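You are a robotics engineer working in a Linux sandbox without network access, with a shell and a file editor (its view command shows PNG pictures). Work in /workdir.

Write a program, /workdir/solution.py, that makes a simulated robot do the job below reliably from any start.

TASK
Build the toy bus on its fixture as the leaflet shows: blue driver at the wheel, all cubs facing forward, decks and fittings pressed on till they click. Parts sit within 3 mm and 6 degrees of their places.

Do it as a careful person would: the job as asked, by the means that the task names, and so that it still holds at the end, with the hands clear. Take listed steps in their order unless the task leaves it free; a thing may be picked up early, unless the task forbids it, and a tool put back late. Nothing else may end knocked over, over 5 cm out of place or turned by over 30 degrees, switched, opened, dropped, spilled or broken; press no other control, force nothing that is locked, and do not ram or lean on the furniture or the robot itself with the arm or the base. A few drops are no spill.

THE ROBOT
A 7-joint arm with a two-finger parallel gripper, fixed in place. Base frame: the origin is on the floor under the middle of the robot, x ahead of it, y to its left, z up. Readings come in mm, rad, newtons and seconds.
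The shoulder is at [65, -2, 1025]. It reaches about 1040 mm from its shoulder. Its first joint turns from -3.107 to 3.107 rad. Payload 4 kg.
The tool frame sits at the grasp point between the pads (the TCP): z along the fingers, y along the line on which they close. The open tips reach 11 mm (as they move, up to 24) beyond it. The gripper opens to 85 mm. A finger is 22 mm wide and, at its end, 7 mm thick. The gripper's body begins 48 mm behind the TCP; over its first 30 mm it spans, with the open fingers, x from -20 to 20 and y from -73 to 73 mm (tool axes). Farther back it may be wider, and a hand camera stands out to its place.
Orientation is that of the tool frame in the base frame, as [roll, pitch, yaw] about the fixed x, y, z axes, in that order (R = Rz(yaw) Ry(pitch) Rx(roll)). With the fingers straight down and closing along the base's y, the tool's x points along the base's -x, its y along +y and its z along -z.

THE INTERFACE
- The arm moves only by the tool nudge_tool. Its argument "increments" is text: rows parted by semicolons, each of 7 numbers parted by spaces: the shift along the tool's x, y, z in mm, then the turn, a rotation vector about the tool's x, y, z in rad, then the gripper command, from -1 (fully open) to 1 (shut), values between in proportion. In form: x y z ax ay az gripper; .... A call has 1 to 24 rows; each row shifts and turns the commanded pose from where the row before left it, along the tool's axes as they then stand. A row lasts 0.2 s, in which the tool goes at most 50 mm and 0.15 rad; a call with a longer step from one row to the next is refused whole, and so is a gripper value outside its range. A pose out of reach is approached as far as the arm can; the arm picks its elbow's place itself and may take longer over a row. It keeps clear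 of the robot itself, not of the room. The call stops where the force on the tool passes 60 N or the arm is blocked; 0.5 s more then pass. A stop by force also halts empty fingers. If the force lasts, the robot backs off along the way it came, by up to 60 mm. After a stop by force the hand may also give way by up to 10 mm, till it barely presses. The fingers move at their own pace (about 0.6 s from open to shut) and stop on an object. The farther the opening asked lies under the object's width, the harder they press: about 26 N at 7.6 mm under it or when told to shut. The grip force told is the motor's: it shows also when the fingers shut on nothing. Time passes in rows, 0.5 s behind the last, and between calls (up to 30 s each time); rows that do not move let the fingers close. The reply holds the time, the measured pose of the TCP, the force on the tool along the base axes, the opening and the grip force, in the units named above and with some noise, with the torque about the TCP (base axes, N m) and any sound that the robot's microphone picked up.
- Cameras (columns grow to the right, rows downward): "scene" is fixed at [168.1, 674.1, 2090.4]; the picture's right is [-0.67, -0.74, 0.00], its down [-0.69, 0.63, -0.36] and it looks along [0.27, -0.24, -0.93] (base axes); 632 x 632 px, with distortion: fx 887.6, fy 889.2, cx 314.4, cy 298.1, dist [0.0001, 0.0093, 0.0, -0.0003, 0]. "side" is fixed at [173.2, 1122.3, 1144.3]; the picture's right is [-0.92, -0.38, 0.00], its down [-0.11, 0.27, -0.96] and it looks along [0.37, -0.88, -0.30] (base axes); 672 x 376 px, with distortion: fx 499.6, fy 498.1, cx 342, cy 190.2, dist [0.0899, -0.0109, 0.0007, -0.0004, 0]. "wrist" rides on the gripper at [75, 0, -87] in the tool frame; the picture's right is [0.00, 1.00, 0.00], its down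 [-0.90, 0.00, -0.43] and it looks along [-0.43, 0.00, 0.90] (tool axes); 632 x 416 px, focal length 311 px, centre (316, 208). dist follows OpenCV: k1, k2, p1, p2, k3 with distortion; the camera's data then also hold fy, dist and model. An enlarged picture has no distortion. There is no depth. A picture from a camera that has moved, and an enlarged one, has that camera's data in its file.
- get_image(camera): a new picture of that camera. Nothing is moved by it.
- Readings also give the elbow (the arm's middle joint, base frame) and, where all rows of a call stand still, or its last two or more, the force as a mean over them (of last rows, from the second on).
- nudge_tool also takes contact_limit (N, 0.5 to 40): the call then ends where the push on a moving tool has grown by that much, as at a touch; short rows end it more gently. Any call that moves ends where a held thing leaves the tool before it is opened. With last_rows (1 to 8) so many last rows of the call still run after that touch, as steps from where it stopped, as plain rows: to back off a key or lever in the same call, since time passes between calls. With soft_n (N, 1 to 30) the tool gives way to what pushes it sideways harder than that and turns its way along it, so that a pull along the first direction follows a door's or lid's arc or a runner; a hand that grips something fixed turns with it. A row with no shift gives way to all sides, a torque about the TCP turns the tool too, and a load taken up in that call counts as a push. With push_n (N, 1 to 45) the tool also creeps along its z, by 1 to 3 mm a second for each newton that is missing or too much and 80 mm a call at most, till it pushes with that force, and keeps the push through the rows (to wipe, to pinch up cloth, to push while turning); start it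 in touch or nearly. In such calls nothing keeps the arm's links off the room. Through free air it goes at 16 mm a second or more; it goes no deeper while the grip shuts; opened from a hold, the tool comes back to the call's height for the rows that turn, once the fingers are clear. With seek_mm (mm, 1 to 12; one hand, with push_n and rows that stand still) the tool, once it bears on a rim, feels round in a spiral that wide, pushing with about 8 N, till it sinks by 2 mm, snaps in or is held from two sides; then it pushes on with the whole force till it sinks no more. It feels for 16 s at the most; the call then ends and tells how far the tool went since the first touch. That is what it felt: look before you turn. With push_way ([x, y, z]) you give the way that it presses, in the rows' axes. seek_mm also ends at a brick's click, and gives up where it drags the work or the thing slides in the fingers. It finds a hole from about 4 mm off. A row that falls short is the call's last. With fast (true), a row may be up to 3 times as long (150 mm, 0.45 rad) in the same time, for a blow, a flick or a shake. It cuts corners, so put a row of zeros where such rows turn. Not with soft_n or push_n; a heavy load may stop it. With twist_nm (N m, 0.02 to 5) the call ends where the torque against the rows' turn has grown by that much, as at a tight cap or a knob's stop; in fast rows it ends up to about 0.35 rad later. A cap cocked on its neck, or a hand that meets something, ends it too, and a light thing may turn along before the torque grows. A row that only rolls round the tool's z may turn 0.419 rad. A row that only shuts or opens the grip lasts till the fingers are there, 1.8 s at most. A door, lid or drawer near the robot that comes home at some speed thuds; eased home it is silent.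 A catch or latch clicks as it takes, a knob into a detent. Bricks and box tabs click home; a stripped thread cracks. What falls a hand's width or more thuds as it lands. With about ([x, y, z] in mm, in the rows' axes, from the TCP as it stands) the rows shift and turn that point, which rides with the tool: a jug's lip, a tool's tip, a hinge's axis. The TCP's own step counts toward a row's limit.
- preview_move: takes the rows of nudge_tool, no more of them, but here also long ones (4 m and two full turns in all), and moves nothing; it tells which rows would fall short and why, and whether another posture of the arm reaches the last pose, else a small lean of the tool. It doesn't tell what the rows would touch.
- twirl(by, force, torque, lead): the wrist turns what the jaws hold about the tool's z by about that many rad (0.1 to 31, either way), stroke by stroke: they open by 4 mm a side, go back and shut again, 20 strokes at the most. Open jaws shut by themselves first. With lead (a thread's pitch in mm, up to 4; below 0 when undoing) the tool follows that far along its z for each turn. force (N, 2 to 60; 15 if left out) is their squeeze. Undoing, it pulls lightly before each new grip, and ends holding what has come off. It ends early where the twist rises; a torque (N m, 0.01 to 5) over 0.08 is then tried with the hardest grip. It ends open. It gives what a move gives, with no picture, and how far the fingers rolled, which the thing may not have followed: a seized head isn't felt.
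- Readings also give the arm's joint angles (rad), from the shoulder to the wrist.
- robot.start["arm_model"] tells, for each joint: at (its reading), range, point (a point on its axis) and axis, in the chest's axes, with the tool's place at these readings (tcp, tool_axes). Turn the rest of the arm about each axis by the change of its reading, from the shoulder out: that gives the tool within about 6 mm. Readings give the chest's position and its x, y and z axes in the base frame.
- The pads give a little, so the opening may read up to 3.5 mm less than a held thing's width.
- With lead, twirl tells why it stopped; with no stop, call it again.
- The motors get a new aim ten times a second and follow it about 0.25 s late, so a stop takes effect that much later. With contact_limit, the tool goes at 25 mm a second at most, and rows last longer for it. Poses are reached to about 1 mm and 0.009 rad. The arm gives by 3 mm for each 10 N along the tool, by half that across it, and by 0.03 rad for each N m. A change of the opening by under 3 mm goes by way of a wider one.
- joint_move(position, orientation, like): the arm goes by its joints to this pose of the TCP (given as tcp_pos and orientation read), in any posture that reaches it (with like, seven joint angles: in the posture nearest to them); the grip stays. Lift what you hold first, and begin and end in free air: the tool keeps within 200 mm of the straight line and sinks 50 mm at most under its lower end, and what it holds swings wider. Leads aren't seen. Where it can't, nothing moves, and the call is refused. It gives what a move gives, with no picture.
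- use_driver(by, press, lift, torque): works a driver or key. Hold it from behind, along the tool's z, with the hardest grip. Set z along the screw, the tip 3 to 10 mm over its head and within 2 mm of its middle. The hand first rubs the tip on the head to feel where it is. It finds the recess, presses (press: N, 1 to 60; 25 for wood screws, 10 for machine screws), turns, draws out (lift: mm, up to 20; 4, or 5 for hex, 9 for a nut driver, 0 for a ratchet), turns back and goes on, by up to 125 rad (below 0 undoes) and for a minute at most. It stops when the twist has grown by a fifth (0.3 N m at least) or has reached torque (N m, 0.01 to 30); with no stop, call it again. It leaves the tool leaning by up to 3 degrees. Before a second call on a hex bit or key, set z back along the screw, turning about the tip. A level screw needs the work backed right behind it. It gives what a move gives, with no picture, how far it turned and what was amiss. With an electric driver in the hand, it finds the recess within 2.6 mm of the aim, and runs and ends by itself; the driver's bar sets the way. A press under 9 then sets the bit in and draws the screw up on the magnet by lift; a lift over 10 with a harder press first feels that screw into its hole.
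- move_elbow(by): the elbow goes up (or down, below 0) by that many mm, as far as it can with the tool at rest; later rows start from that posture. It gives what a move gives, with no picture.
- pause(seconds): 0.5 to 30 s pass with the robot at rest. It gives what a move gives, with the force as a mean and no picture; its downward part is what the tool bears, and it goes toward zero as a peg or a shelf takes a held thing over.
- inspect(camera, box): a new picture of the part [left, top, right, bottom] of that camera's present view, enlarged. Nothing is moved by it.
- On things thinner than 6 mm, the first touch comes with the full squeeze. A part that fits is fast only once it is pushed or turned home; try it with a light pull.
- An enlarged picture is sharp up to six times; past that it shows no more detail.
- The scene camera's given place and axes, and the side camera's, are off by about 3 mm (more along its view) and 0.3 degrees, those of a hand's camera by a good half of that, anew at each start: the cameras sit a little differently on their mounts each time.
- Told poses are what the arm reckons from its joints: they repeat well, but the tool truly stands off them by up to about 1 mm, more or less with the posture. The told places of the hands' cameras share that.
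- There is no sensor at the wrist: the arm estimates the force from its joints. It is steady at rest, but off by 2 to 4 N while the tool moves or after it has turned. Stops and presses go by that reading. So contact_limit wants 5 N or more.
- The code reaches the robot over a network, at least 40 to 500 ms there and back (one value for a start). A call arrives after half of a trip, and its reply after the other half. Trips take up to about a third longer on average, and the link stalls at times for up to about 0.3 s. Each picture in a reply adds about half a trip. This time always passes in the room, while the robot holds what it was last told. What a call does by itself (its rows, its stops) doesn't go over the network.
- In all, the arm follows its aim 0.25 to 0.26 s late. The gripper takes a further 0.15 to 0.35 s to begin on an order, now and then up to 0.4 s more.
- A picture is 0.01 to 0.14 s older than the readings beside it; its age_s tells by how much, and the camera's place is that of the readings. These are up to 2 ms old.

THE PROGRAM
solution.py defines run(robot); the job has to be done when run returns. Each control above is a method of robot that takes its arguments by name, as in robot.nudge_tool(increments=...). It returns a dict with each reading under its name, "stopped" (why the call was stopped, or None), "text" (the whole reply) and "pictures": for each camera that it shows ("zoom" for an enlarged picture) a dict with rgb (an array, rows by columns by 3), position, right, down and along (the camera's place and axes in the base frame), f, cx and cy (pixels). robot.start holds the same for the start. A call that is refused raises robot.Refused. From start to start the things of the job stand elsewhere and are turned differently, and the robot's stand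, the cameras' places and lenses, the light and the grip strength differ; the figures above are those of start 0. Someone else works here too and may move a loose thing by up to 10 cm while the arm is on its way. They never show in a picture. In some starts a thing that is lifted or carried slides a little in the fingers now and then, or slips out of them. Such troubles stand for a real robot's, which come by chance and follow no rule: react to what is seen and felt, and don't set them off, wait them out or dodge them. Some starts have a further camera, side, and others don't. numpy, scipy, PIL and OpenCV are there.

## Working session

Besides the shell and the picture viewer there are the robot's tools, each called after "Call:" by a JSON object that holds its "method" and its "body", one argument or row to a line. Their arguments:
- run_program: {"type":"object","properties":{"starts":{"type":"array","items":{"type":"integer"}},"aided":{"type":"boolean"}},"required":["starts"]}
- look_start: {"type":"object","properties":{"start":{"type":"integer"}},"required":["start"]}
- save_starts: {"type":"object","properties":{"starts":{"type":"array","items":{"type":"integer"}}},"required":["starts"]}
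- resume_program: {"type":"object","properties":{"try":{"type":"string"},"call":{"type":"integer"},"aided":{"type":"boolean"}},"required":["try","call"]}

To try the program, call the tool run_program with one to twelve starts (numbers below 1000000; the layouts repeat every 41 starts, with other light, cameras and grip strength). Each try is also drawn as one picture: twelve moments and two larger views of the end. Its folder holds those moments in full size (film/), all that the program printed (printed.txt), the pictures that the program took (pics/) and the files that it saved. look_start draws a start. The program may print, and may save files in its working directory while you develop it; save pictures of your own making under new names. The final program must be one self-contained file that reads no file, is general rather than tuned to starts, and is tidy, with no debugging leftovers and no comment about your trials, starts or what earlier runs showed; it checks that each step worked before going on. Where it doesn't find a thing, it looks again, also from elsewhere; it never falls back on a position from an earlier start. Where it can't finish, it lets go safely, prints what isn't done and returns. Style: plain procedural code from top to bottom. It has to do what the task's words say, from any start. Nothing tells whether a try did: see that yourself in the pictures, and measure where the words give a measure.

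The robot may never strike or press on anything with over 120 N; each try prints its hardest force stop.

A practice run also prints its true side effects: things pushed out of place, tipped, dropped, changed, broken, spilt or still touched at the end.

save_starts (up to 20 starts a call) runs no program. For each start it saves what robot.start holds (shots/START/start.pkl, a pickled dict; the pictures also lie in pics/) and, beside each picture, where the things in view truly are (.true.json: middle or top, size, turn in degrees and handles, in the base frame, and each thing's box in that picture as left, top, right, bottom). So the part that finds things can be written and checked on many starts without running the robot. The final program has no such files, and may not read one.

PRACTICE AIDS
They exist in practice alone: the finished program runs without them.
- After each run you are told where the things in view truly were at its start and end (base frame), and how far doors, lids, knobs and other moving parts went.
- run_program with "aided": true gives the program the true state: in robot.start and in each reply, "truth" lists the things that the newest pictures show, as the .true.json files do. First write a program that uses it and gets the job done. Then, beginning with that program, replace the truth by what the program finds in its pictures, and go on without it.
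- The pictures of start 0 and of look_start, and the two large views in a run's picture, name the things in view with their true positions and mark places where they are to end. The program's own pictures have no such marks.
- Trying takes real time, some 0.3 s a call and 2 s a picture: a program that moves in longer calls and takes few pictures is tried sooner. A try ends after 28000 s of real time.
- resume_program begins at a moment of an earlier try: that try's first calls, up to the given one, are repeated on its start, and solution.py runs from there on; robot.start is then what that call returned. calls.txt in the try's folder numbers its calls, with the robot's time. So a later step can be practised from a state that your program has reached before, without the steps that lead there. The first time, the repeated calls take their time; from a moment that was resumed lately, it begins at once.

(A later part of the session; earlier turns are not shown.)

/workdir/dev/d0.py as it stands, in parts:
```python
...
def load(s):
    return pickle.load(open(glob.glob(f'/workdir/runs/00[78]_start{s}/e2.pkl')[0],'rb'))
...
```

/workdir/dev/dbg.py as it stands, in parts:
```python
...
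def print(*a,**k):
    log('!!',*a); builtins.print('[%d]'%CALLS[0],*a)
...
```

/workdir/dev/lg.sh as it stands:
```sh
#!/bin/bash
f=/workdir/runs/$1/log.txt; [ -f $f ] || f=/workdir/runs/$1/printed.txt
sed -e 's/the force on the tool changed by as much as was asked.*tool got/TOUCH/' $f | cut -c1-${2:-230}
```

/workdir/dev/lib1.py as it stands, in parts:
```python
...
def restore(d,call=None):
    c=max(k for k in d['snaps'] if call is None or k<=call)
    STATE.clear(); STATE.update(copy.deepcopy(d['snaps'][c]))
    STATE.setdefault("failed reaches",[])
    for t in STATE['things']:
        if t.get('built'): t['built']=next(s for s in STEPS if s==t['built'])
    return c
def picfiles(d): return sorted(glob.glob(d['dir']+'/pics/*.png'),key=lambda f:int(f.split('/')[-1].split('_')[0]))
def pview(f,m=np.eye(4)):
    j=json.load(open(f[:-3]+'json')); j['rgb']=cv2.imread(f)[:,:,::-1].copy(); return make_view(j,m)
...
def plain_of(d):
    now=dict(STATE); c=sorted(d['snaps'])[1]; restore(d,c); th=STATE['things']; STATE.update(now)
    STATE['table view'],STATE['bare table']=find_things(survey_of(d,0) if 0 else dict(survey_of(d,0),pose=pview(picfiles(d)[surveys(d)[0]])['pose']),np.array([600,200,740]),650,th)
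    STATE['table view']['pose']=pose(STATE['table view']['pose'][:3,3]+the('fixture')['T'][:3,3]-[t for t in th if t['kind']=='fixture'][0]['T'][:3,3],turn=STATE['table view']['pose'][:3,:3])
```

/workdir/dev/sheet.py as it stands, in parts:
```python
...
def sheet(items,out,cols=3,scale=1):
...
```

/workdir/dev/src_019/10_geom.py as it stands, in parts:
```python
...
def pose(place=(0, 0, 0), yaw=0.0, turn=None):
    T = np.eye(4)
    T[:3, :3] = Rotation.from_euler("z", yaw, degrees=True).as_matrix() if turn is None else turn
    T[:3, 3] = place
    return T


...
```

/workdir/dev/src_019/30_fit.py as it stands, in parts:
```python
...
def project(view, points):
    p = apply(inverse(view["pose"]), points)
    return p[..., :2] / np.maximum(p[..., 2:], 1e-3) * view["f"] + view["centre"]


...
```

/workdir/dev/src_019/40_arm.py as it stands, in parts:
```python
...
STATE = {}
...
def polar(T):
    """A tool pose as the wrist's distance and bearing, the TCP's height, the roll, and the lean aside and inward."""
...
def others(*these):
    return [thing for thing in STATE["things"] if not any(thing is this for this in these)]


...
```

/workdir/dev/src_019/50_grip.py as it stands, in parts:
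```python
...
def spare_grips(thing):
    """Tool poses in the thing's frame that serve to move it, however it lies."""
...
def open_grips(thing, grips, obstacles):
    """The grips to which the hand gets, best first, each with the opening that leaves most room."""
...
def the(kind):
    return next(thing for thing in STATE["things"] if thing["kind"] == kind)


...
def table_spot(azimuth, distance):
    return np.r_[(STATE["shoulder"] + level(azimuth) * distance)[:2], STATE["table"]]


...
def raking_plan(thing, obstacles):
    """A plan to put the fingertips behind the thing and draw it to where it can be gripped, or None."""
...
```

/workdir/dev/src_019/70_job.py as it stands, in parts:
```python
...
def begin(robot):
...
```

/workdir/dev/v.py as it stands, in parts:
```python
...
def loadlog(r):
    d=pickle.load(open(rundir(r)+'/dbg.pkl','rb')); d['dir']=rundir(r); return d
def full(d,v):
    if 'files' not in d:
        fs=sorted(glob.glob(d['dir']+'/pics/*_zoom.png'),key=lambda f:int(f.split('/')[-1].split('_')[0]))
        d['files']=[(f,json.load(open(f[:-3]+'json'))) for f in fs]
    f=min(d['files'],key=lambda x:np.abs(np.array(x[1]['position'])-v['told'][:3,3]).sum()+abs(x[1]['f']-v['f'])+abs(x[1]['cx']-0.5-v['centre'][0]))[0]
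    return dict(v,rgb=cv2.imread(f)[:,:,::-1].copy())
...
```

```bash
cd /workdir && cat > dev/t.py <<'EOF'
exec(open('/workdir/dev/lib1.py').read())
for n in sorted(int(x.split('/')[-1]) for x in glob.glob('/workdir/shots/*')):
    s=pickle.load(open(f'/workdir/shots/{n}/start.pkl','rb'))
    class R: start=s
    begin(R); sc=s['pictures']['scene']
    print(n,np.array(s['joint angles']),np.array(s['tcp_pos']).round(),polar(STATE['tool']).round(),'sh',STATE['shoulder'].round(),'cam',np.array(sc['position']).round(),round(sc['f']),sc['rgb'].shape[:2],s['pictures']['wrist']['rgb'].shape[:2],round(s['pictures']['wrist']['f']))
print(s['arm_model'])
EOF
python3 dev/t.py
```

```text
0 [ 1.2   0.33 -0.05  1.54  0.02  1.27  1.89] [ 203.  413. 1022.] [ 438.   72. 1022.  108.   -0.   -0.] sh [  65.   -2. 1025.] cam [ 168.  674. 2090.] 888 (632, 632) (416, 632) 311
1 [ 0.7   0.25 -0.08  1.46  0.02  1.43  2.36] [ 359.  287. 1078.] [ 415.   45. 1078.  136.    0.   -0.] sh [  63.   -4. 1025.] cam [ 611.  140. 1790.] 538 (632, 632) (416, 632) 311
2 [ 0.43  0.56  0.76  1.4  -0.38  1.34 -2.81] [559.  -6. 995.] [ 497.   -0.  995. -180.   -0.   -0.] sh [  62.   -5. 1025.] cam [ 800.  -53. 2198.] 888 (632, 632) (416, 632) 311
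3 [-0.08  0.23  0.42  1.55 -0.1   1.38 -2.64] [ 432. -157. 1064.] [ 402.  -22. 1064. -158.    0.   -0.] sh [  60.   -6. 1025.] cam [ 149.  226. 1762.] 639 (632, 632) (416, 632) 311
4 [ 0.    0.23  0.42  1.54 -0.09  1.39 -2.71] [ 442. -129. 1068.] [ 401.  -18. 1068. -162.    0.    0.] sh [  60.   -5. 1025.] cam [ 317.  351. 1855.] 612 (632, 632) (416, 632) 311
5 [ 1.02  0.3  -0.01  1.54  0.    1.3   2.11] [ 279.  365. 1033.] [ 426.   60. 1033.  120.   -0.    0.] sh [  64.   -3. 1025.] cam [ 323.  328. 1784.] 625 (632, 632) (416, 632) 311
6 [-0.23  0.62 -0.89  1.4   0.48  1.34  2.46] [527. 136. 994.] [489.  17. 994. 163.  -0.   0.] sh [  59.   -5. 1025.] cam [ 698.  312. 2226.] 882 (632, 632) (416, 632) 311
7 [-0.16  0.53 -0.78  1.2   0.36  1.56  2.59] [ 528.  130. 1079.] [ 488.   16. 1079.  164.   -0.    0.] sh [  59.   -5. 1025.] cam [ 118.  400. 1749.] 714 (632, 632) (416, 632) 311
8 [ 0.31  0.22  0.75  1.61 -0.15  1.38 -2.68] [ 432. -109. 1063.] [ 384.  -16. 1063. -164.   -0.   -0.] sh [  62.   -5. 1025.] cam [ 321.  135. 1873.] 716 (632, 632) (416, 632) 311
9 [ 0.93  0.27 -0.    1.63  0.    1.24  2.21] [ 306.  329. 1017.] [ 411.   54. 1017.  126.   -0.    0.] sh [  64.   -3. 1025.] cam [ 264.  169. 1808.] 678 (632, 632) (416, 632) 311
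10 [ 1.08  0.31 -0.01  1.46  0.    1.37  2.05] [ 261.  388. 1054.] [ 437.   63. 1054.  117.   -0.    0.] sh [  64.   -2. 1025.] cam [ 232.  187. 1778.] 593 (632, 632) (416, 632) 311
11 [ 0.72  0.28 -0.07  1.6   0.02  1.25  2.35] [ 356.  290. 1022.] [ 415.   45. 1022.  135.   -0.    0.] sh [  64.   -4. 1025.] cam [ 511.  132. 1842.] 706 (632, 632) (416, 632) 311
12 [ 1.36  0.29 -0.04  1.51  0.01  1.33  1.74] [ 135.  422. 1043.] [ 428.   81. 1043.   99.    0.   -0.] sh [  65.   -1. 1025.] cam [ 107.  183. 1854.] 755 (632, 632) (416, 632) 311
13 [ 0.82  0.31 -0.02  1.66  0.01  1.17  2.3 ] [340. 310. 993.] [418.  49. 993. 131.  -0.   0.] sh [  64.   -4. 1025.] cam [ 276.  536. 1840.] 634 (632, 632) (416, 632) 311
14 [ 0.45  0.17 -0.27  1.62  0.04  1.36  2.41] [ 347.  236. 1064.] [ 372.   40. 1064.  140.   -0.    0.] sh [  63.   -5. 1025.] cam [ 383.   67. 1870.] 771 (632, 632) (416, 632) 311
15 [ 1.2   0.46  0.02  1.41 -0.01  1.27  1.96] [242. 453. 999.] [488.  69. 999. 111.   0.  -0.] sh [  65.   -2. 1025.] cam [ 217.  287. 1745.] 617 (632, 632) (416, 632) 311
16 [ 0.25  0.23  0.69  1.54 -0.15  1.44 -2.68] [ 439. -113. 1080.] [ 393.  -16. 1080. -164.   -0.    0.] sh [  61.   -5. 1025.] cam [ 358.  395. 1808.] 593 (632, 632) (416, 632) 311
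17 [ 0.32  0.52  0.71  1.47 -0.35  1.28 -2.72] [540. -59. 988.] [ 481.   -6.  988. -174.    0.   -0.] sh [  62.   -5. 1025.] cam [ 370.  461. 1820.] 653 (632, 632) (416, 632) 311
18 [ 0.2   0.67 -0.54  1.21  0.33  1.35  2.43] [542. 250. 982.] [545.  28. 982. 152.   0.  -0.] sh [  61.   -5. 1025.] cam [ 834.   49. 2112.] 878 (632, 632) (416, 632) 311
19 [-0.51  0.43 -1.13  1.54  0.39  1.42  2.49] [ 448.  102. 1055.] [ 406.   15. 1055.  165.   -0.    0.] sh [  57.   -5. 1025.] cam [  65.  434. 2060.] 888 (632, 632) (416, 632) 311
41 [ 2.12 -0.85  1.35  1.64  0.83  1.69  2.4 ] [ 457.  -46. 1039.] [ 397.   -7. 1039. -173.    0.    0.] sh [  65.    3. 1025.] cam [ 236.  246. 1810.] 761 (632, 632) (416, 632) 311
42 [ 1.23  0.3  -0.01  1.37  0.    1.47  1.91] [ 204.  412. 1086.] [ 437.   71. 1086.  108.    0.   -0.] sh [  65.   -2. 1025.] cam [ 297.  -19. 1775.] 628 (632, 632) (416, 632) 311
49 [ 0.85  0.69  1.54  1.69 -0.69  1.46 -2.37] [476. -18. 998.] [ 412.   -2.  998. -178.   -0.   -0.] sh [  64.   -4. 1025.] cam [ 275.  503. 1826.] 729 (632, 632) (416, 632) 311
51 [-0.15  0.38 -0.82  1.44  0.28  1.44  2.47] [ 451.  168. 1068.] [ 428.   24. 1068.  156.   -0.    0.] sh [  59.   -6. 1025.] cam [-107.  218. 2044.] 888 (632, 632) (416, 632) 311
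52 [ 1.04  0.29 -0.06  1.46  0.02  1.4   2.04] [ 260.  379. 1065.] [ 429.   63. 1065.  117.    0.   -0.] sh [  64.   -3. 1025.] cam [ 229.  131. 1794.] 850 (632, 632) (416, 632) 311
54 [ 0.85  0.26 -0.02  1.48  0.01  1.4   2.27] [ 330.  320. 1067.] [ 419.   51. 1067.  130.   -0.    0.] sh [  64.   -4. 1025.] cam [ 300.  561. 1840.] 616 (632, 632) (416, 632) 311
56 [ 1.33  0.34 -0.01  1.58  0.01  1.22  1.79] [ 157.  424. 1004.] [ 434.   78. 1004.  102.   -0.   -0.] sh [  65.   -1. 1025.] cam [ 204.  107. 1706.] 787 (632, 632) (416, 632) 311
58 [ 0.84  0.26 -0.05  1.5   0.01  1.38  2.25] [ 324.  322. 1062.] [ 416.   51. 1062.  129.    0.   -0.] sh [  64.   -4. 1025.] cam [  36.  159. 2145.] 888 (632, 632) (416, 632) 311
59 [ 0.16  0.23  0.46  1.58 -0.1   1.35 -2.84] [ 454.  -75. 1056.] [ 399.  -10. 1056. -170.   -0.   -0.] sh [  61.   -5. 1025.] cam [ 271.  383. 1788.] 592 (632, 632) (416, 632) 311
60 [ 0.42  0.53  0.76  1.48 -0.38  1.28 -2.77] [543. -21. 983.] [ 481.   -2.  983. -178.   -0.   -0.] sh [  62.   -5. 1025.] cam [ 548.  252. 1784.] 746 (632, 632) (416, 632) 311
62 [ 0.08  0.31  0.52  1.39 -0.15  1.49 -2.71] [ 478. -122. 1088.] [ 433.  -16. 1088. -164.    0.    0.] sh [  60.   -5. 1025.] cam [ 333.  261. 1805.] 540 (632, 632) (416, 632) 311
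63 [ 0.48  0.46 -0.24  1.25  0.1   1.44  2.44] [ 460.  288. 1053.] [ 494.   36. 1053.  144.   -0.    0.] sh [  62.   -5. 1025.] cam [ 335. -172. 1810.] 756 (632, 632) (416, 632) 311
64 [ 0.68  0.43 -0.14  1.47  0.06  1.24  2.32] [396. 328. 998.] [470.  45. 998. 135.  -0.   0.] sh [  63.   -4. 1025.] cam [ 681.  506. 1783.] 598 (632, 632) (416, 632) 311
65 [ 0.18  0.35  0.54  1.36 -0.18  1.48 -2.79] [ 501.  -84. 1080.] [ 447.  -10. 1080. -170.   -0.   -0.] sh [  61.   -5. 1025.] cam [ 254.  464. 1716.] 771 (632, 632) (416, 632) 311
66 [ 0.75  0.25 -0.05  1.45  0.01  1.45  2.34] [ 352.  296. 1084.] [ 416.   46. 1084.  134.    0.    0.] sh [  64.   -4. 1025.] cam [ 210.   78. 1776.] 668 (632, 632) (416, 632) 311
67 [-0.01  0.29 -0.61  1.55  0.17  1.36  2.52] [ 425.  176. 1053.] [ 407.   27. 1053.  153.   -0.   -0.] sh [  60.   -5. 1025.] cam [ 327.  455. 1802.] 600 (632, 632) (416, 632) 311
68 [ 0.67  0.33 -0.14  1.49  0.05  1.32  2.33] [ 375.  305. 1037.] [ 439.   45. 1037.  135.    0.   -0.] sh [  63.   -4. 1025.] cam [ 513.   25. 1742.] 738 (632, 632) (416, 632) 311
69 [ 0.57  0.35 -0.2   1.5   0.07  1.3   2.36] [ 396.  290. 1026.] [ 445.   41. 1026.  139.    0.   -0.] sh [  63.   -4. 1025.] cam [ 652.  434. 1785.] 590 (632, 632) (416, 632) 311
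82 [ 0.3   0.5   0.79  1.43 -0.36  1.35 -2.65] [ 533.  -84. 1011.] [ 478.  -10. 1011. -170.    0.    0.] sh [  62.   -5. 1025.] cam [ 303.  328. 1836.] 667 (632, 632) (416, 632) 311
83 [ 0.93  0.3  -0.02  1.61  0.01  1.23  2.19] [ 306.  343. 1011.] [ 423.   55. 1011.  125.   -0.    0.] sh [  64.   -3. 1025.] cam [ 297.  -80. 1754.] 699 (632, 632) (416, 632) 311
84 [-0.49  0.52 -1.11  1.48  0.46  1.44  2.51] [ 483.   86. 1044.] [ 435.   12. 1044.  168.    0.   -0.] sh [  58.   -5. 1025.] cam [ 846.  168. 2200.] 888 (632, 632) (416, 632) 311
85 [-0.53  0.45 -0.96  1.62  0.39  1.27  2.64] [ 472.   52. 1005.] [ 418.    8. 1005.  172.    0.   -0.] sh [  57.   -5. 1025.] cam [ 161.  377. 1740.] 651 (632, 632) (416, 632) 311
86 [-0.21  0.35 -0.75  1.64  0.25  1.25  2.56] [ 440.  135. 1015.] [ 406.   20. 1015.  160.   -0.    0.] sh [  59.   -5. 1025.] cam [ 345.  308. 1848.] 687 (632, 632) (416, 632) 311
87 [-0.82  0.71 -1.46  1.58  0.7   1.49  2.46] [ 476.   -2. 1020.] [ 420.    0. 1020.  180.   -0.    0.] sh [  56.   -4. 1025.] cam [ 546.  293. 1822.] 659 (632, 632) (416, 632) 311
88 [ 0.13  0.34  0.52  1.41 -0.17  1.44 -2.75] [ 493. -101. 1069.] [ 443.  -13. 1069. -167.    0.    0.] sh [  61.   -5. 1025.] cam [ 262.  335. 1854.] 704 (632, 632) (416, 632) 311
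89 [-0.04  0.46  0.64  1.48 -0.28  1.3  -2.43] [ 482. -207. 1007.] [ 468.  -25. 1007. -154.    0.   -0.] sh [  60.   -5. 1025.] cam [ 159.  350. 1772.] 691 (632, 632) (416, 632) 311
90 [ 1.32  0.3   0.01  1.67 -0.    1.17  1.83] [165. 401. 994.] [414.  76. 994. 104.   0.  -0.] sh [  65.   -1. 1025.] cam [ 268.  318. 1863.] 767 (632, 632) (416, 632) 311
91 [-0.15  0.32 -0.78  1.45  0.23  1.46  2.51] [ 435.  164. 1084.] [ 412.   24. 1084.  156.   -0.    0.] sh [  59.   -5. 1025.] cam [  72.  718. 2078.] 888 (632, 632) (416, 632) 311
92 [ 0.65  0.2  -0.13  1.73  0.03  1.21  2.35] [ 332.  259. 1017.] [ 376.   44. 1017.  136.   -0.    0.] sh [  63.   -4. 1025.] cam [ 226. -115. 1716.] 779 (632, 632) (416, 632) 311
93 [ 0.03  0.51  0.73  1.39 -0.34  1.37 -2.44] [ 507. -196. 1016.] [ 485.  -23. 1016. -157.   -0.   -0.] sh [  60.   -5. 1025.] cam [ 307.  274. 1838.] 705 (632, 632) (416, 632) 311
94 [1.08 0.29 0.   1.5  0.   1.35 2.06] [ 260.  379. 1048.] [ 428.   63. 1048.  117.    0.   -0.] sh [  65.   -2. 1025.] cam [ 302.  236. 1897.] 750 (632, 632) (416, 632) 311
95 [ 2.27 -0.77  1.4   1.59  0.76  1.67  2.31] [ 460.   20. 1060.] [ 396.    2. 1060.  178.    0.   -0.] sh [  64.    4. 1025.] cam [ 438.  260. 1865.] 706 (632, 632) (416, 632) 311
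96 [1.08 0.28 0.   1.71 0.   1.16 2.06] [250. 355. 993.] [402.  63. 993. 117.   0.  -0.] sh [  65.   -2. 1025.] cam [ 169.   77. 2183.] 888 (632, 632) (416, 632) 311
97 [ 0.76  0.38 -0.13  1.56  0.05  1.21  2.25] [355. 337. 994.] [448.  50. 994. 130.   0.  -0.] sh [  64.   -4. 1025.] cam [ 200.  120. 2082.] 831 (632, 632) (416, 632) 311
98 [ 0.46  0.48 -0.25  1.35  0.12  1.33  2.43] [ 462.  285. 1015.] [ 494.   36. 1015.  144.    0.   -0.] sh [  62.   -5. 1025.] cam [ 415.  160. 1834.] 554 (632, 632) (416, 632) 311
99 [0.93 0.31 0.   1.63 0.   1.2  2.21] [ 311.  339. 1001.] [ 422.   54. 1001.  126.   -0.    0.] sh [  64.   -3. 1025.] cam [ 263.  -58. 1823.] 700 (632, 632) (416, 632) 311
100 [-0.41  0.42 -1.09  1.55  0.38  1.4   2.43] [ 440.  135. 1050.] [ 406.   20. 1050.  160.    0.   -0.] sh [  58.   -5. 1025.] cam [ 165.  346. 1765.] 629 (632, 632) (416, 632) 311
101 [ 0.85  0.26 -0.01  1.48  0.    1.41  2.28] [ 332.  318. 1071.] [ 418.   50. 1071.  130.    0.   -0.] sh [  64.   -4. 1025.] cam [ 241.   13. 1777.] 785 (632, 632) (416, 632) 311
102 [ 1.18  0.41  0.01  1.37 -0.    1.36  1.97] [ 242.  437. 1037.] [ 474.   68. 1037.  112.   -0.    0.] sh [  65.   -2. 1025.] cam [ 214.  222. 1807.] 682 (632, 632) (416, 632) 311
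103 [ 1.22  0.32 -0.01  1.51  0.    1.31  1.91] [ 205.  411. 1033.] [ 437.   71. 1033.  109.    0.    0.] sh [  65.   -2. 1025.] cam [ 322.  248. 1805.] 785 (632, 632) (416, 632) 311
{'at': [1.22068, 0.32358, -0.01047, 1.50884, 0.00314, 1.31371, 1.90695], 'range': [[-3.05433, 3.05433], [-2.19911, 2.19911], [-3.05433, 3.05433], [0.03491, 2.53073], [-3.05433, 3.05433], [-2.04204, 2.04204], [-3.05433, 3.05433]], 'point': [[60.0, 0.0, -128.4], [65.0, -1.8, 0.0], [94.0, 58.8, 199.5], [110.9, 123.7, 399.0], [171.9, 315.7, 345.1], [205.8, 412.3, 317.7], [205.3, 411.6, 150.2]], 'axis': [[0.0, 0.0, 1.0], [-0.9393, 0.3431, 0.0], [-0.1091, -0.2986, -0.9481], [-0.9427, 0.3337, 0.0033], [-0.3215, -0.9109, 0.2586], [-0.943, 0.3329, 0.0003], [0.0018, 0.0042, 1.0]], 'slides': [False, False, False, False, False, False, False], 'tcp': [205.1, 411.0, 8.2], 'tool_axes': [[-1.0, 0.0033, 0.0018], [0.0033, 1.0, -0.0042], [-0.0018, -0.0042, -1.0]]}
```

```bash
cd /workdir && cat > dev/far.py <<'EOF'
exec(open('/workdir/dev/lib1.py').read())
d=loadlog('019_start61'); restore(d,100); plain_of(d); tv=STATE['table view'],STATE['bare table']
restore(d,535); STATE['table view'],STATE['bare table']=tv
STATE['things']=[the('fixture')]
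def table_room(t,poses): return np.full(len(poses),50.)
for kind in sys.argv[1:]:
  print(kind)
  for r in range(820,1001,30):
    row=[]
    for yaw in range(0,91,15):
        th=dict(kind=kind,T=pose(table_spot(50,r),50+yaw)); STATE['things']=[the('fixture'),th]
        if open_grips(th,spare_grips(th),[]): row.append('grip  ')
        else:
            p=raking_plan(th,others(th)); row.append('r%3d  '%p['length'] if p else '--    ')
    print(r,' '.join(row),flush=True)
EOF
time python3 dev/far.py "upper deck" "lower deck" chassis
```

```text
upper deck
820 grip   grip   grip   grip   r 45   r105   r125  
850 grip   grip   grip   grip   r 65   r125   r165  
880 grip   grip   grip   grip   r 85   --     --    
910 grip   grip   grip   --     --     --     --    
940 grip   grip   grip   --     --     --     --    
970 grip   grip   --     --     --     --     --    
1000 grip   grip   --     --     --     --     --    
lower deck
820 grip   grip   grip   grip   r 45   r105   r125  
850 grip   grip   grip   grip   --     r125   --    
880 grip   grip   grip   grip   --     --     --    
910 grip   grip   grip   --     --     --     --    
940 grip   grip   grip   --     --     --     --    
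970 grip   grip   --     --     --     --     --    
1000 grip   grip   --     --     --     --     --    
chassis
820 grip   grip   grip   grip   r 45   r105   r125  
850 grip   grip   grip   grip   r 65   r125   r165  
880 grip   grip   grip   grip   r 85   r145   --    
910 grip   grip   grip   --     --     --     --    
940 grip   grip   grip   --     --     --     --    
970 grip   grip   --     --     --     --     --    
1000 grip   grip   --     --     --     --     --    
real	1m11.932s
user	1m11.763s
sys	0m0.400s
```

```bash
cd /workdir && dev/lg.sh 019_start61 200 | grep -v move_elbow | grep -E "STEP|SHIFT|pick|!!|SLID" | cut -c1-170; cat > dev/t.py <<'EOF'
exec(open('/workdir/dev/lib1.py').read())
d=loadlog('019_start61'); restore(d,528)
it=[]
for f in picfiles(d):
    if f.endswith('scene.png'):
        v=pview(f,STATE['scene mount']); p=project(v,np.array([628,251,760.])); im=v['rgb'].copy()
        x,y=np.int32(p); im=cv2.resize(im[max(y-60,0):y+60,max(x-60,0):x+60],(360,360))
        it.append((f.split('/')[-1],im))
sheet(it[8:],'/workdir/dev/m1.png',5,0.9)
EOF
python3 dev/t.py
```

```text
STEP 0 ('chassis', None, 'fixture', (0, 0, 16)) call 14 t=11 cpu 13
  pick chassis [453.84 589.29 741.25] yaw -87.8 lean 0 tilt 0 w 52.0 64.0 room 5.8 to [551.01 340.23 756.93] lean 0 
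STEP 1 ('ballast', None, 'chassis', (0, 0, 8)) call 60 t=103 cpu 18
  pick ballast [649.13 324.98 740.97] yaw 42.7 lean 0 tilt 0 w 23.8 35.8 room 6.1 to [551.25 340.28 764.93] lean 0 
STEP 2 ('wheel set', None, 'chassis', (-52, 0, -5)) call 92 t=154 cpu 20
  pick wheel set [466.01 136.17 744.08] yaw 90.2 lean 0 tilt 0 w 75.8 85.0 room 4.6 to [550.92 392.27 751.93] lean 0 
  SLID [ 0.29  0.02 -0.01 -0.   -3.9  -0.  ]
STEP 3 ('wheel set', None, 'chassis', (52, 0, -5)) call 123 t=206 cpu 22
  pick wheel set [466.02  74.09 744.16] yaw 90.2 lean 0 tilt 0 w 75.8 85.0 room 4.6 to [551.58 288.28 751.93] lean 0 
STEP 4 ('lower deck', None, 'chassis', (0, 0, 8)) call 153 t=255 cpu 25
  pick lower deck [533.4  645.54 740.89] yaw -89.1 lean 0 tilt 24 w 52.0 64.0 room 6.0 to [551.47 340.27 764.93] lean 0 
STEP 5 ('steering wheel', None, 'lower deck', (41, 0, 30)) call 199 t=338 cpu 29
  pick steering wheel [467.37 432.54 741.09] yaw 14.2 lean 0 tilt 0 w 19.0 31.0 room 6.1 to [551.76 299.28 794.93] lean 0 
STEP 6 ('cub', 'green', 'lower deck', (-52, 0, 18)) call 232 t=395 cpu 33
  pick cub [563.29 187.99 740.87] yaw 96.3 lean 0 tilt 0 w 25.2 37.2 room 5.7 to [551.27 392.28 782.93] lean 0 {'blue': 0.0, 'green': 1.59, 'orange': 0.0}
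STEP 7 ('cub', 'green', 'lower deck', (-17, 0, 18)) call 266 t=457 cpu 43
  pick cub [583.51 118.61 740.85] yaw -79.6 lean 0 tilt 0 w 25.2 37.2 room 5.7 to [551.45 357.28 782.93] lean 0 {'blue': 0.0, 'green': 1.56, 'orange': 0.0}
STEP 8 ('cub', 'blue', 'lower deck', (18, 0, 18)) call 298 t=515 cpu 51
  pick cub [710.39 309.83 740.9 ] yaw -24.7 lean 0 tilt 12 w 25.2 37.2 room 5.7 to [551.64 322.28 782.93] lean 0 {'blue': 1.53, 'green': 0.0, 'orange': 0.0}
STEP 9 ('bonnet', None, 'lower deck', (68.5, 0, 30)) call 331 t=578 cpu 61
  pick bonnet [664.99 438.41 740.74] yaw -94.8 lean 0 tilt 24 w 47.9 59.9 room 4.1 to [551.91 271.78 794.93] lean 0 
STEP 10 ('flower', None, 'bonnet', (1.4, 0, 15.2)) call 363 t=641 cpu 65
  pick flower [413.48 312.2  741.05] yaw 68.2 lean 0 tilt 0 w 17.7 29.7 room 5.9 to [551.27 270.56 810.13] lean 0 
STEP 11 ('pillar', None, 'lower deck', (-76, -19, 30)) call 393 t=701 cpu 77
  pick pillar [484.73 370.26 741.13] yaw 8.9 lean 0 tilt 0 w 11.6 23.6 room 5.8 to [532.14 416.18 794.93] lean 0 
STEP 12 ('pillar', None, 'lower deck', (-76, 19, 30)) call 425 t=765 cpu 88
  pick pillar [531.58 471.66 741.24] yaw 17.7 lean 0 tilt 0 w 11.6 23.6 room 5.3 to [570.14 416.38 794.93] lean 0 
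STEP 13 ('pillar', None, 'lower deck', (44, -19, 30)) call 457 t=824 cpu 94
  pick pillar [364.6  109.57 741.23] yaw -6.1 lean 0 tilt 0 w 11.6 23.6 room 5.3 to [532.78 296.18 794.93] lean 0 
STEP 14 ('pillar', None, 'lower deck', (44, 19, 30)) call 487 t=875 cpu 98
  pick pillar [533.63 -34.56 741.21] yaw 14.5 lean 0 tilt 0 w 11.6 23.6 room 5.2 to [570.78 296.38 794.93] lean 0 
STEP 15 ('upper deck', None, 'lower deck', (-16, 0, 72)) call 519 t=930 cpu 101
!! Setback: the upper deck offers no grip
!! STOCK call 539 - 552 lacking {} gone ['cub'] new ['upper deck [705, 606, 757] 0.59 LEAN 180', 'cub [687, 221, 753] 0.59 LEAN 90']
  SHIFT cub [687.62 220.72 752.23] yaw -115.6 lean 91 tilt 8 w 42.1 54.1 room 5.8 to [676.58 103.02 751.33] lean 89 {'blue': 0.0, 'green': 0.0, 'orange': 1.85}
  SHIFT cub [677.02 102.26 752.64] yaw -174.4 lean 91 tilt 48 w 23.3 35.3 room 6.0 to [677.52  81.68 740.93] lean 0 {'blue': 0.0, 'green': 0.0, 'orange': 1.78}
!! Setback: the upper deck offers no grip
!! STOCK call 604 - 616 lacking {} gone [] new ['upper deck [705, 606, 757] 0.60 LEAN 180']
!! Setback: the upper deck offers no grip
!! STOCK call 624 - 637 lacking {} gone [] new ['upper deck [705, 606, 757] 0.60 LEAN 180']
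!! Setback: the upper deck offers no grip
!! Not done: upper deck, windscreen, cub, cub, cub
!! END pics 191 t=1282 cpu 241
```

View /workdir/dev/m1.png

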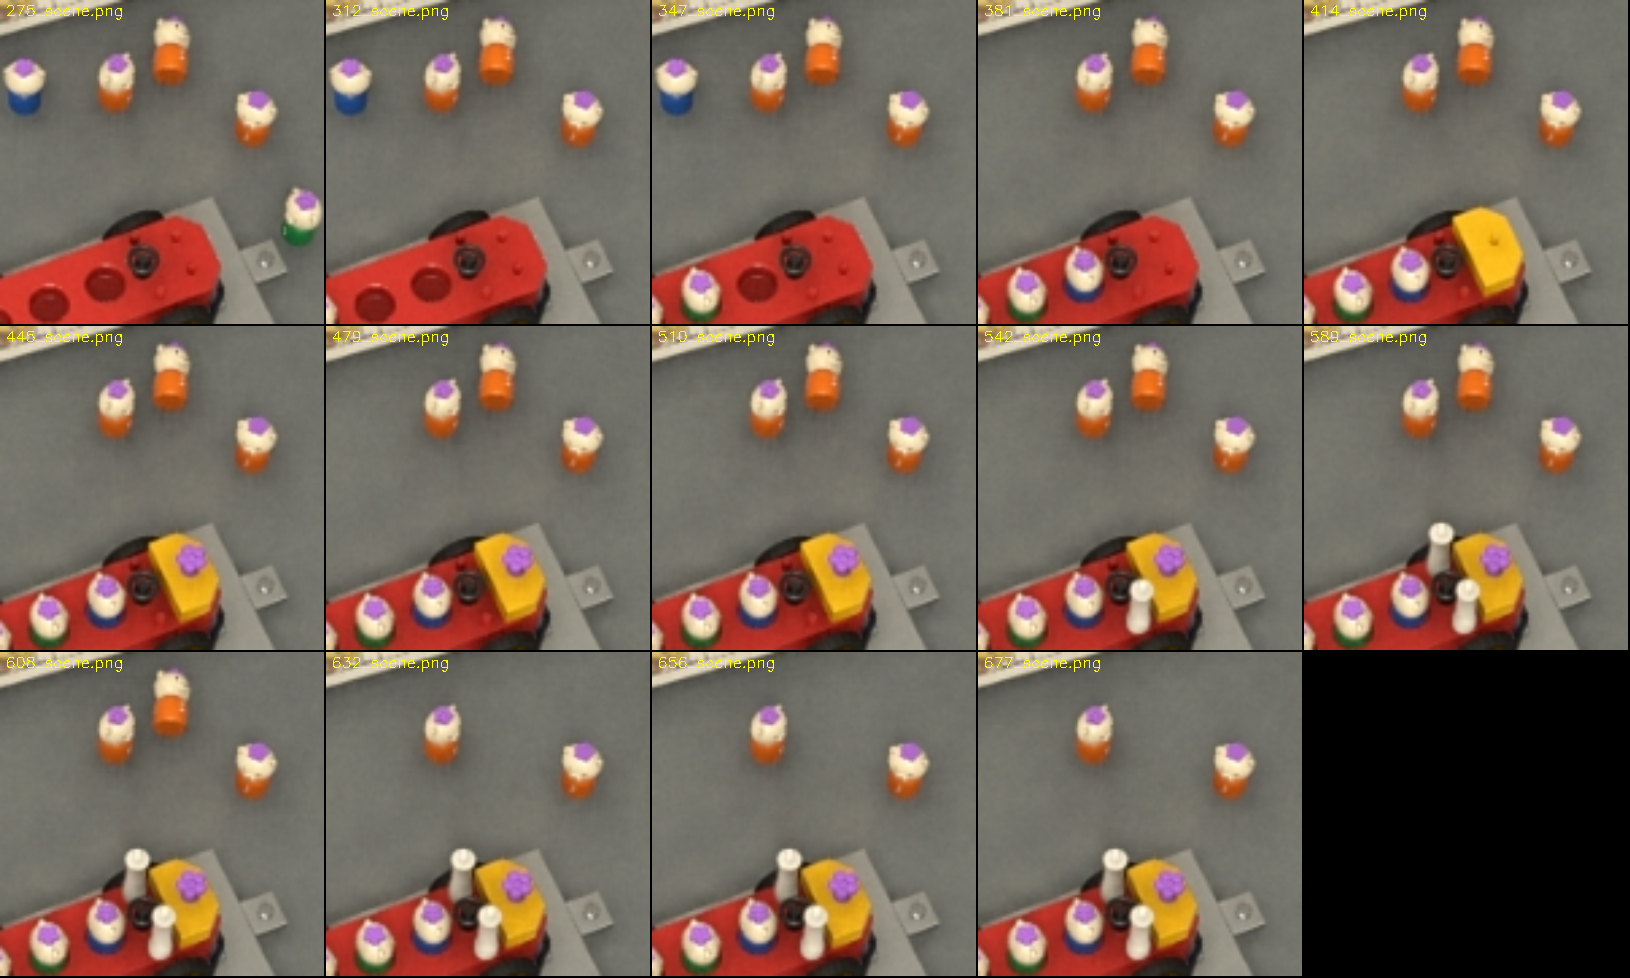

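```bash
cd /workdir; ls; ls dev | head -80; wc -l src/*; cat src/00_head.py
```

```text
__pycache__
dev
pics
runs
shots
solution.py
src
start0
all.sh
c1.txt
c2.txt
cam.py
cover.py
cover1.pkl
cover2.pkl
d0.py
dbg.py
e.py
e1.py
e2.py
e3.py
e4.py
f1.py
f2.py
f3.py
far.py
fit1.pkl
fit2.pkl
fit3.pkl
geo10.pkl
k.py
lg.sh
lib0.py
lib1.py
lying.pkl
m1.png
m2.png
mk.sh
mkres.py
models.py
mont.py
p0.py
p1.py
pall.sh
rect.py
res.py
sheet.py
src_013
src_019
st.py
sub.py
t.py
t1.py
t10.png
t19.png
t2.py
t3.py
v.py
worlds.pkl
x1.py
   16 src/00_head.py
  163 src/10_geom.py
  154 src/20_shapes.py
  159 src/30_fit.py
  370 src/35_find.py
  208 src/40_arm.py
  140 src/45_look.py
  303 src/50_grip.py
  305 src/60_handle.py
  156 src/70_job.py
 1974 total
"""Builds the toy bus on its fixture, in the order of the leaflet.

Every part is known by its shape. The scene camera finds the parts, the hand camera measures them by
fitting their edges, and each is gripped, checked in the fingers, set in, pressed home and checked again.
Lengths are in mm and angles in degrees; a pose is a 4 x 4 matrix in the base frame.
"""
import itertools
import re

import cv2
import numpy as np
from scipy.ndimage import binary_fill_holes, distance_transform_edt, median_filter
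from scipy.spatial import ConvexHull
from scipy.spatial.transform import Rotation
```

```bash
cd /workdir; cat src/40_arm.py
```

```text
# ---------------------------------------------------------------- the arm

CAMERA = pose((75, 0, -87), turn=np.array([[0, 1, 0], [-0.9023, 0, -0.431], [-0.431, 0, 0.9023]]).T)
REACH = (262, 712)
ASIDE = -55
RANDOM = np.random.default_rng(0)
STATE = {}


class Setback(Exception):
    """A step didn't go as planned."""


def aim(place, heading, lean=(0, 0, 0)):
    """The tool pointing down with its x (the camera's side) along the heading, leant by a rotation vector."""
    turn = Rotation.from_rotvec(lean, degrees=True) * Rotation.from_euler("xz", [180, heading], degrees=True)
    return pose(place, turn=turn.as_matrix())


def raised(T, rise):
    return pose((0, 0, rise)) @ T


def bearing(v):
    return np.degrees(np.arctan2(v[1], v[0]))


def wrist_of(T):
    """The wrist's place as seen from the shoulder."""
    return T[:3, 3] - STATE["hand length"] * T[:3, 2] - STATE["shoulder"]


def polar(T):
    """A tool pose as the wrist's distance and bearing, the TCP's height, the roll, and the lean aside and inward."""
    wrist = wrist_of(T)
    axis = np.cross([0, 0, -1], T[:3, 2])
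    lean = unit(axis) * np.degrees(np.arctan2(np.linalg.norm(axis), -T[2, 2]))
    heading = yaw_of(Rotation.from_rotvec(-lean, degrees=True).as_matrix() @ T[:3, :3])
    return np.array([np.hypot(*wrist[:2]), bearing(wrist), T[2, 3], wrap(heading - bearing(wrist)),
                     *apply(pose(yaw=-bearing(wrist)), lean)[:2]])


def from_polar(p):
    distance, azimuth, height, roll, *lean = p
    T = aim((0, 0, 0), azimuth + roll, apply(pose(yaw=azimuth), [*lean, 0]))
    T[:3, 3] = STATE["shoulder"] + level(azimuth) * distance + STATE["hand length"] * T[:3, 2]
    T[2, 3] = height
    return T


def in_reach(T):
    """Whether the arm gets to this pose with its elbow up and its wrist's joints well within their ranges."""
    wrist, (upper, fore) = wrist_of(T), STATE["arm lengths"]
    distance, azimuth = np.linalg.norm(wrist), bearing(wrist)
    if not REACH[0] < distance < REACH[1] or abs(azimuth) > 120:
        return False
    dip = np.arccos(wrist[2] / distance) + np.arccos((fore ** 2 + distance ** 2 - upper ** 2) / (2 * fore * distance))
    joints = Rotation.from_euler("ZY", [np.radians(azimuth), dip]).as_matrix().T @ T[:3, :3]
    bend, roll = np.degrees(np.arccos(np.clip(joints[2, 2], -1, 1))), polar(T)[3]
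    last = roll + wrap(bearing(joints[2]) - roll)
    return 10 < bend < 110 and abs(bearing(joints[:, 2])) < 110 and max(abs(roll), abs(last)) < 160


def way_through(goals, stride):
    """Poses from the first goal through the others, on arcs round the robot and at most a row apart."""
    way = [goals[0]]
    for goal in goals[1:]:
        start, end = polar(way[-1]), polar(goal)
        rough = [from_polar(p) for p in np.linspace(start, end, 5)]
        steps = np.array([untwist(inverse(a) @ b) for a, b in zip(rough, rough[1:])])
        rows = 4 * np.max(np.linalg.norm(steps.reshape(4, 2, 3), axis=2) / [stride, 7.5])
        way += [from_polar(p) for p in np.linspace(start, end, int(np.ceil(rows - 0.01)) + 1)[1:]]
    return way


def note(reply):
    STATE["tool"] = pose(reply["tcp_pos"], turn=Rotation.from_euler("xyz", reply["orientation"]).as_matrix())
    STATE["width"], STATE["joints"] = reply["gripper_width"], reply["joint angles"]
    STATE["clicks"] += len(re.findall("snap|click", str(reply.get("heard"))))
    STATE["popped"] |= "pop" in str(reply.get("heard"))
    if STATE["held"]:
        STATE["held"]["T"] = STATE["tool"] @ STATE["hold"]
    return reply


def send(steps, **options):
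    """Runs rows of six numbers (mm and degrees in the tool's axes) with the present grip order."""
    for first in range(0, len(steps), 24):
        rows, aimed = [], STATE["aimed"]
        for step in steps[first:first + 24]:
            rows.append(" ".join("%.5f" % v for v in [*step[:3], *np.radians(step[3:]), STATE["grip"]]))
            aimed = aimed @ twist(step)
        reply = note(STATE["robot"].nudge_tool(increments="; ".join(rows), **options))
        # The arm doesn't tell its commanded pose: it is reckoned here and drawn toward the readings.
        off = untwist(inverse(aimed) @ STATE["tool"])
        astray = reply["stopped"] or np.abs(off).max() > 2.5
        STATE["aimed"] = aimed @ twist(off * (1.0 if astray else 0.25))
        if reply["stopped"]:
            break
    return reply


def move(*goals, stride=42.0, **options):
    way = way_through([STATE["aimed"], *goals], stride)
    return send([untwist(inverse(a) @ b) for a, b in zip(way, way[1:])] + [np.zeros(6)], **options)


def go(*goals):
    """Moves through free air, and checks that the tool got there."""
    for way in (goals, goals[-1:]):
        stopped = move(*way)["stopped"]
        if stopped:
            raise Setback("the arm was %s" % stopped)
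        if np.abs(untwist(inverse(goals[-1]) @ STATE["tool"])).max() < 4:
            return
    raise Setback("the arm didn't get to its goal")


def set_grip(width):
    STATE["grip"] = float(np.clip(1 - width / 42.5, -1, 1))
    return send([np.zeros(6)])


# ---------------------------------------------------------------- the room that the hand needs

def tip_reach(width):
    """How far the fingertips stand beyond the TCP at this opening."""
    return np.sqrt(57.15 ** 2 - (width / 2 - 6) ** 2) - 32.9


def hand_boxes(width):
    """Ranges of x, |y| and z that hold pads, their backs, knuckles, links, palm, wrist, plug and camera."""
    w, tip = width / 2, tip_reach(width)
    return np.array([[-11, 11, w, w + 7.5, tip - 38, tip], [-8, 8, w + 7.5, w + 14, tip - 38, tip - 6.5],
                     [-14, 14, w + 3, w + 32, tip - 58, tip - 36], [-20, 20, w + 3, 73, -95, tip - 50],
                     [-20, 20, 0, 73, -95, -48], [-42, 42, 0, 42, -330, -85], [-57, -35, 0, 17, -112, -72],
                     [35, 97, 0, 14, -112, -75]])


def distance_to(boxes, points):
    """The least distance between boxes and points, 30 at the most."""
    low, high = boxes[:, None, 0::2], boxes[:, None, 1::2]
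    points = points[((points > low.min(0) - 30) & (points < high.max(0) + 30)).all(1)]
    return np.sqrt((np.maximum(low - points, points - high).clip(0) ** 2).sum(2).min(initial=900))


def clearance(tool, width, points):
    local = apply(inverse(tool), points)
    local[:, 1] = np.abs(local[:, 1])
    return distance_to(hand_boxes(width), local)


def hand_bottom(tool, width):
    boxes = hand_boxes(width)
    boxes[:, 2] = -boxes[:, 3]
    return tool[2, 3] + (boxes.reshape(-1, 3, 2) * tool[2, :3, None]).min(2).sum(1).min()


def bottom_of(kind, T):
    return apply(T, SHAPES[kind]["corners"])[:, 2].min()


def others(*these):
    return [thing for thing in STATE["things"] if not any(thing is this for this in these)]


def height_of(tool):
    """How high the hand, together with what it holds, is above the table."""
    held = bottom_of(STATE["held"]["kind"], tool @ STATE["hold"]) if STATE["held"] else np.inf
    return min(hand_bottom(tool, STATE["width"]), held) - STATE["table"]


def passing_room(tool, points):
    """The clearance of the hand together with what it holds."""
    room = min(clearance(tool, STATE["width"], points), height_of(tool) - 15)
    if STATE["held"]:
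        corners = SHAPES[STATE["held"]["kind"]]["corners"]
        bounds = np.c_[corners.min(0), corners.max(0)].reshape(1, 6)
        room = min(room, distance_to(bounds, apply(inverse(tool @ STATE["hold"]), points)))
    return room


def cruising(T, rise, radius):
    """The two poses by which the tool leaves T for a height over the table: straight up, then drawn in."""
    lift, wrist, reach = max(rise - height_of(T), 0), wrist_of(T), REACH[1] - 2
    headroom = np.sqrt(max(reach ** 2 - wrist[:2] @ wrist[:2], 0)) - wrist[2]
    high = polar(raised(T, lift))
    high[0] = min(high[0], radius, np.sqrt(reach ** 2 - (wrist[2] + lift) ** 2))
    return [raised(T, np.clip(headroom, 0, lift)), from_polar(high)]


def travel(goal):
    """Goes to the goal by the lowest way that keeps clear of all things, with the elbow up."""
    if abs(STATE["joints"][2]) > 0.35:
        note(STATE["robot"].move_elbow(by=150))
    points = cloud(others(STATE["held"]))
    points = points[points[:, 2] > STATE["table"] + 12][::3]
    best = None
    for radius, rise in itertools.product((800, 540, 440), (65, 95, 125, 160, 200)):
        vias = cruising(STATE["aimed"], rise, radius) + cruising(goal, rise, radius)[::-1]
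        room = min(passing_room(T, points) for T in way_through(vias, 25))
        if not best or room > best[0]:
            best = room, vias
        if room > 11:
            break
    go(*best[1], goal)
```

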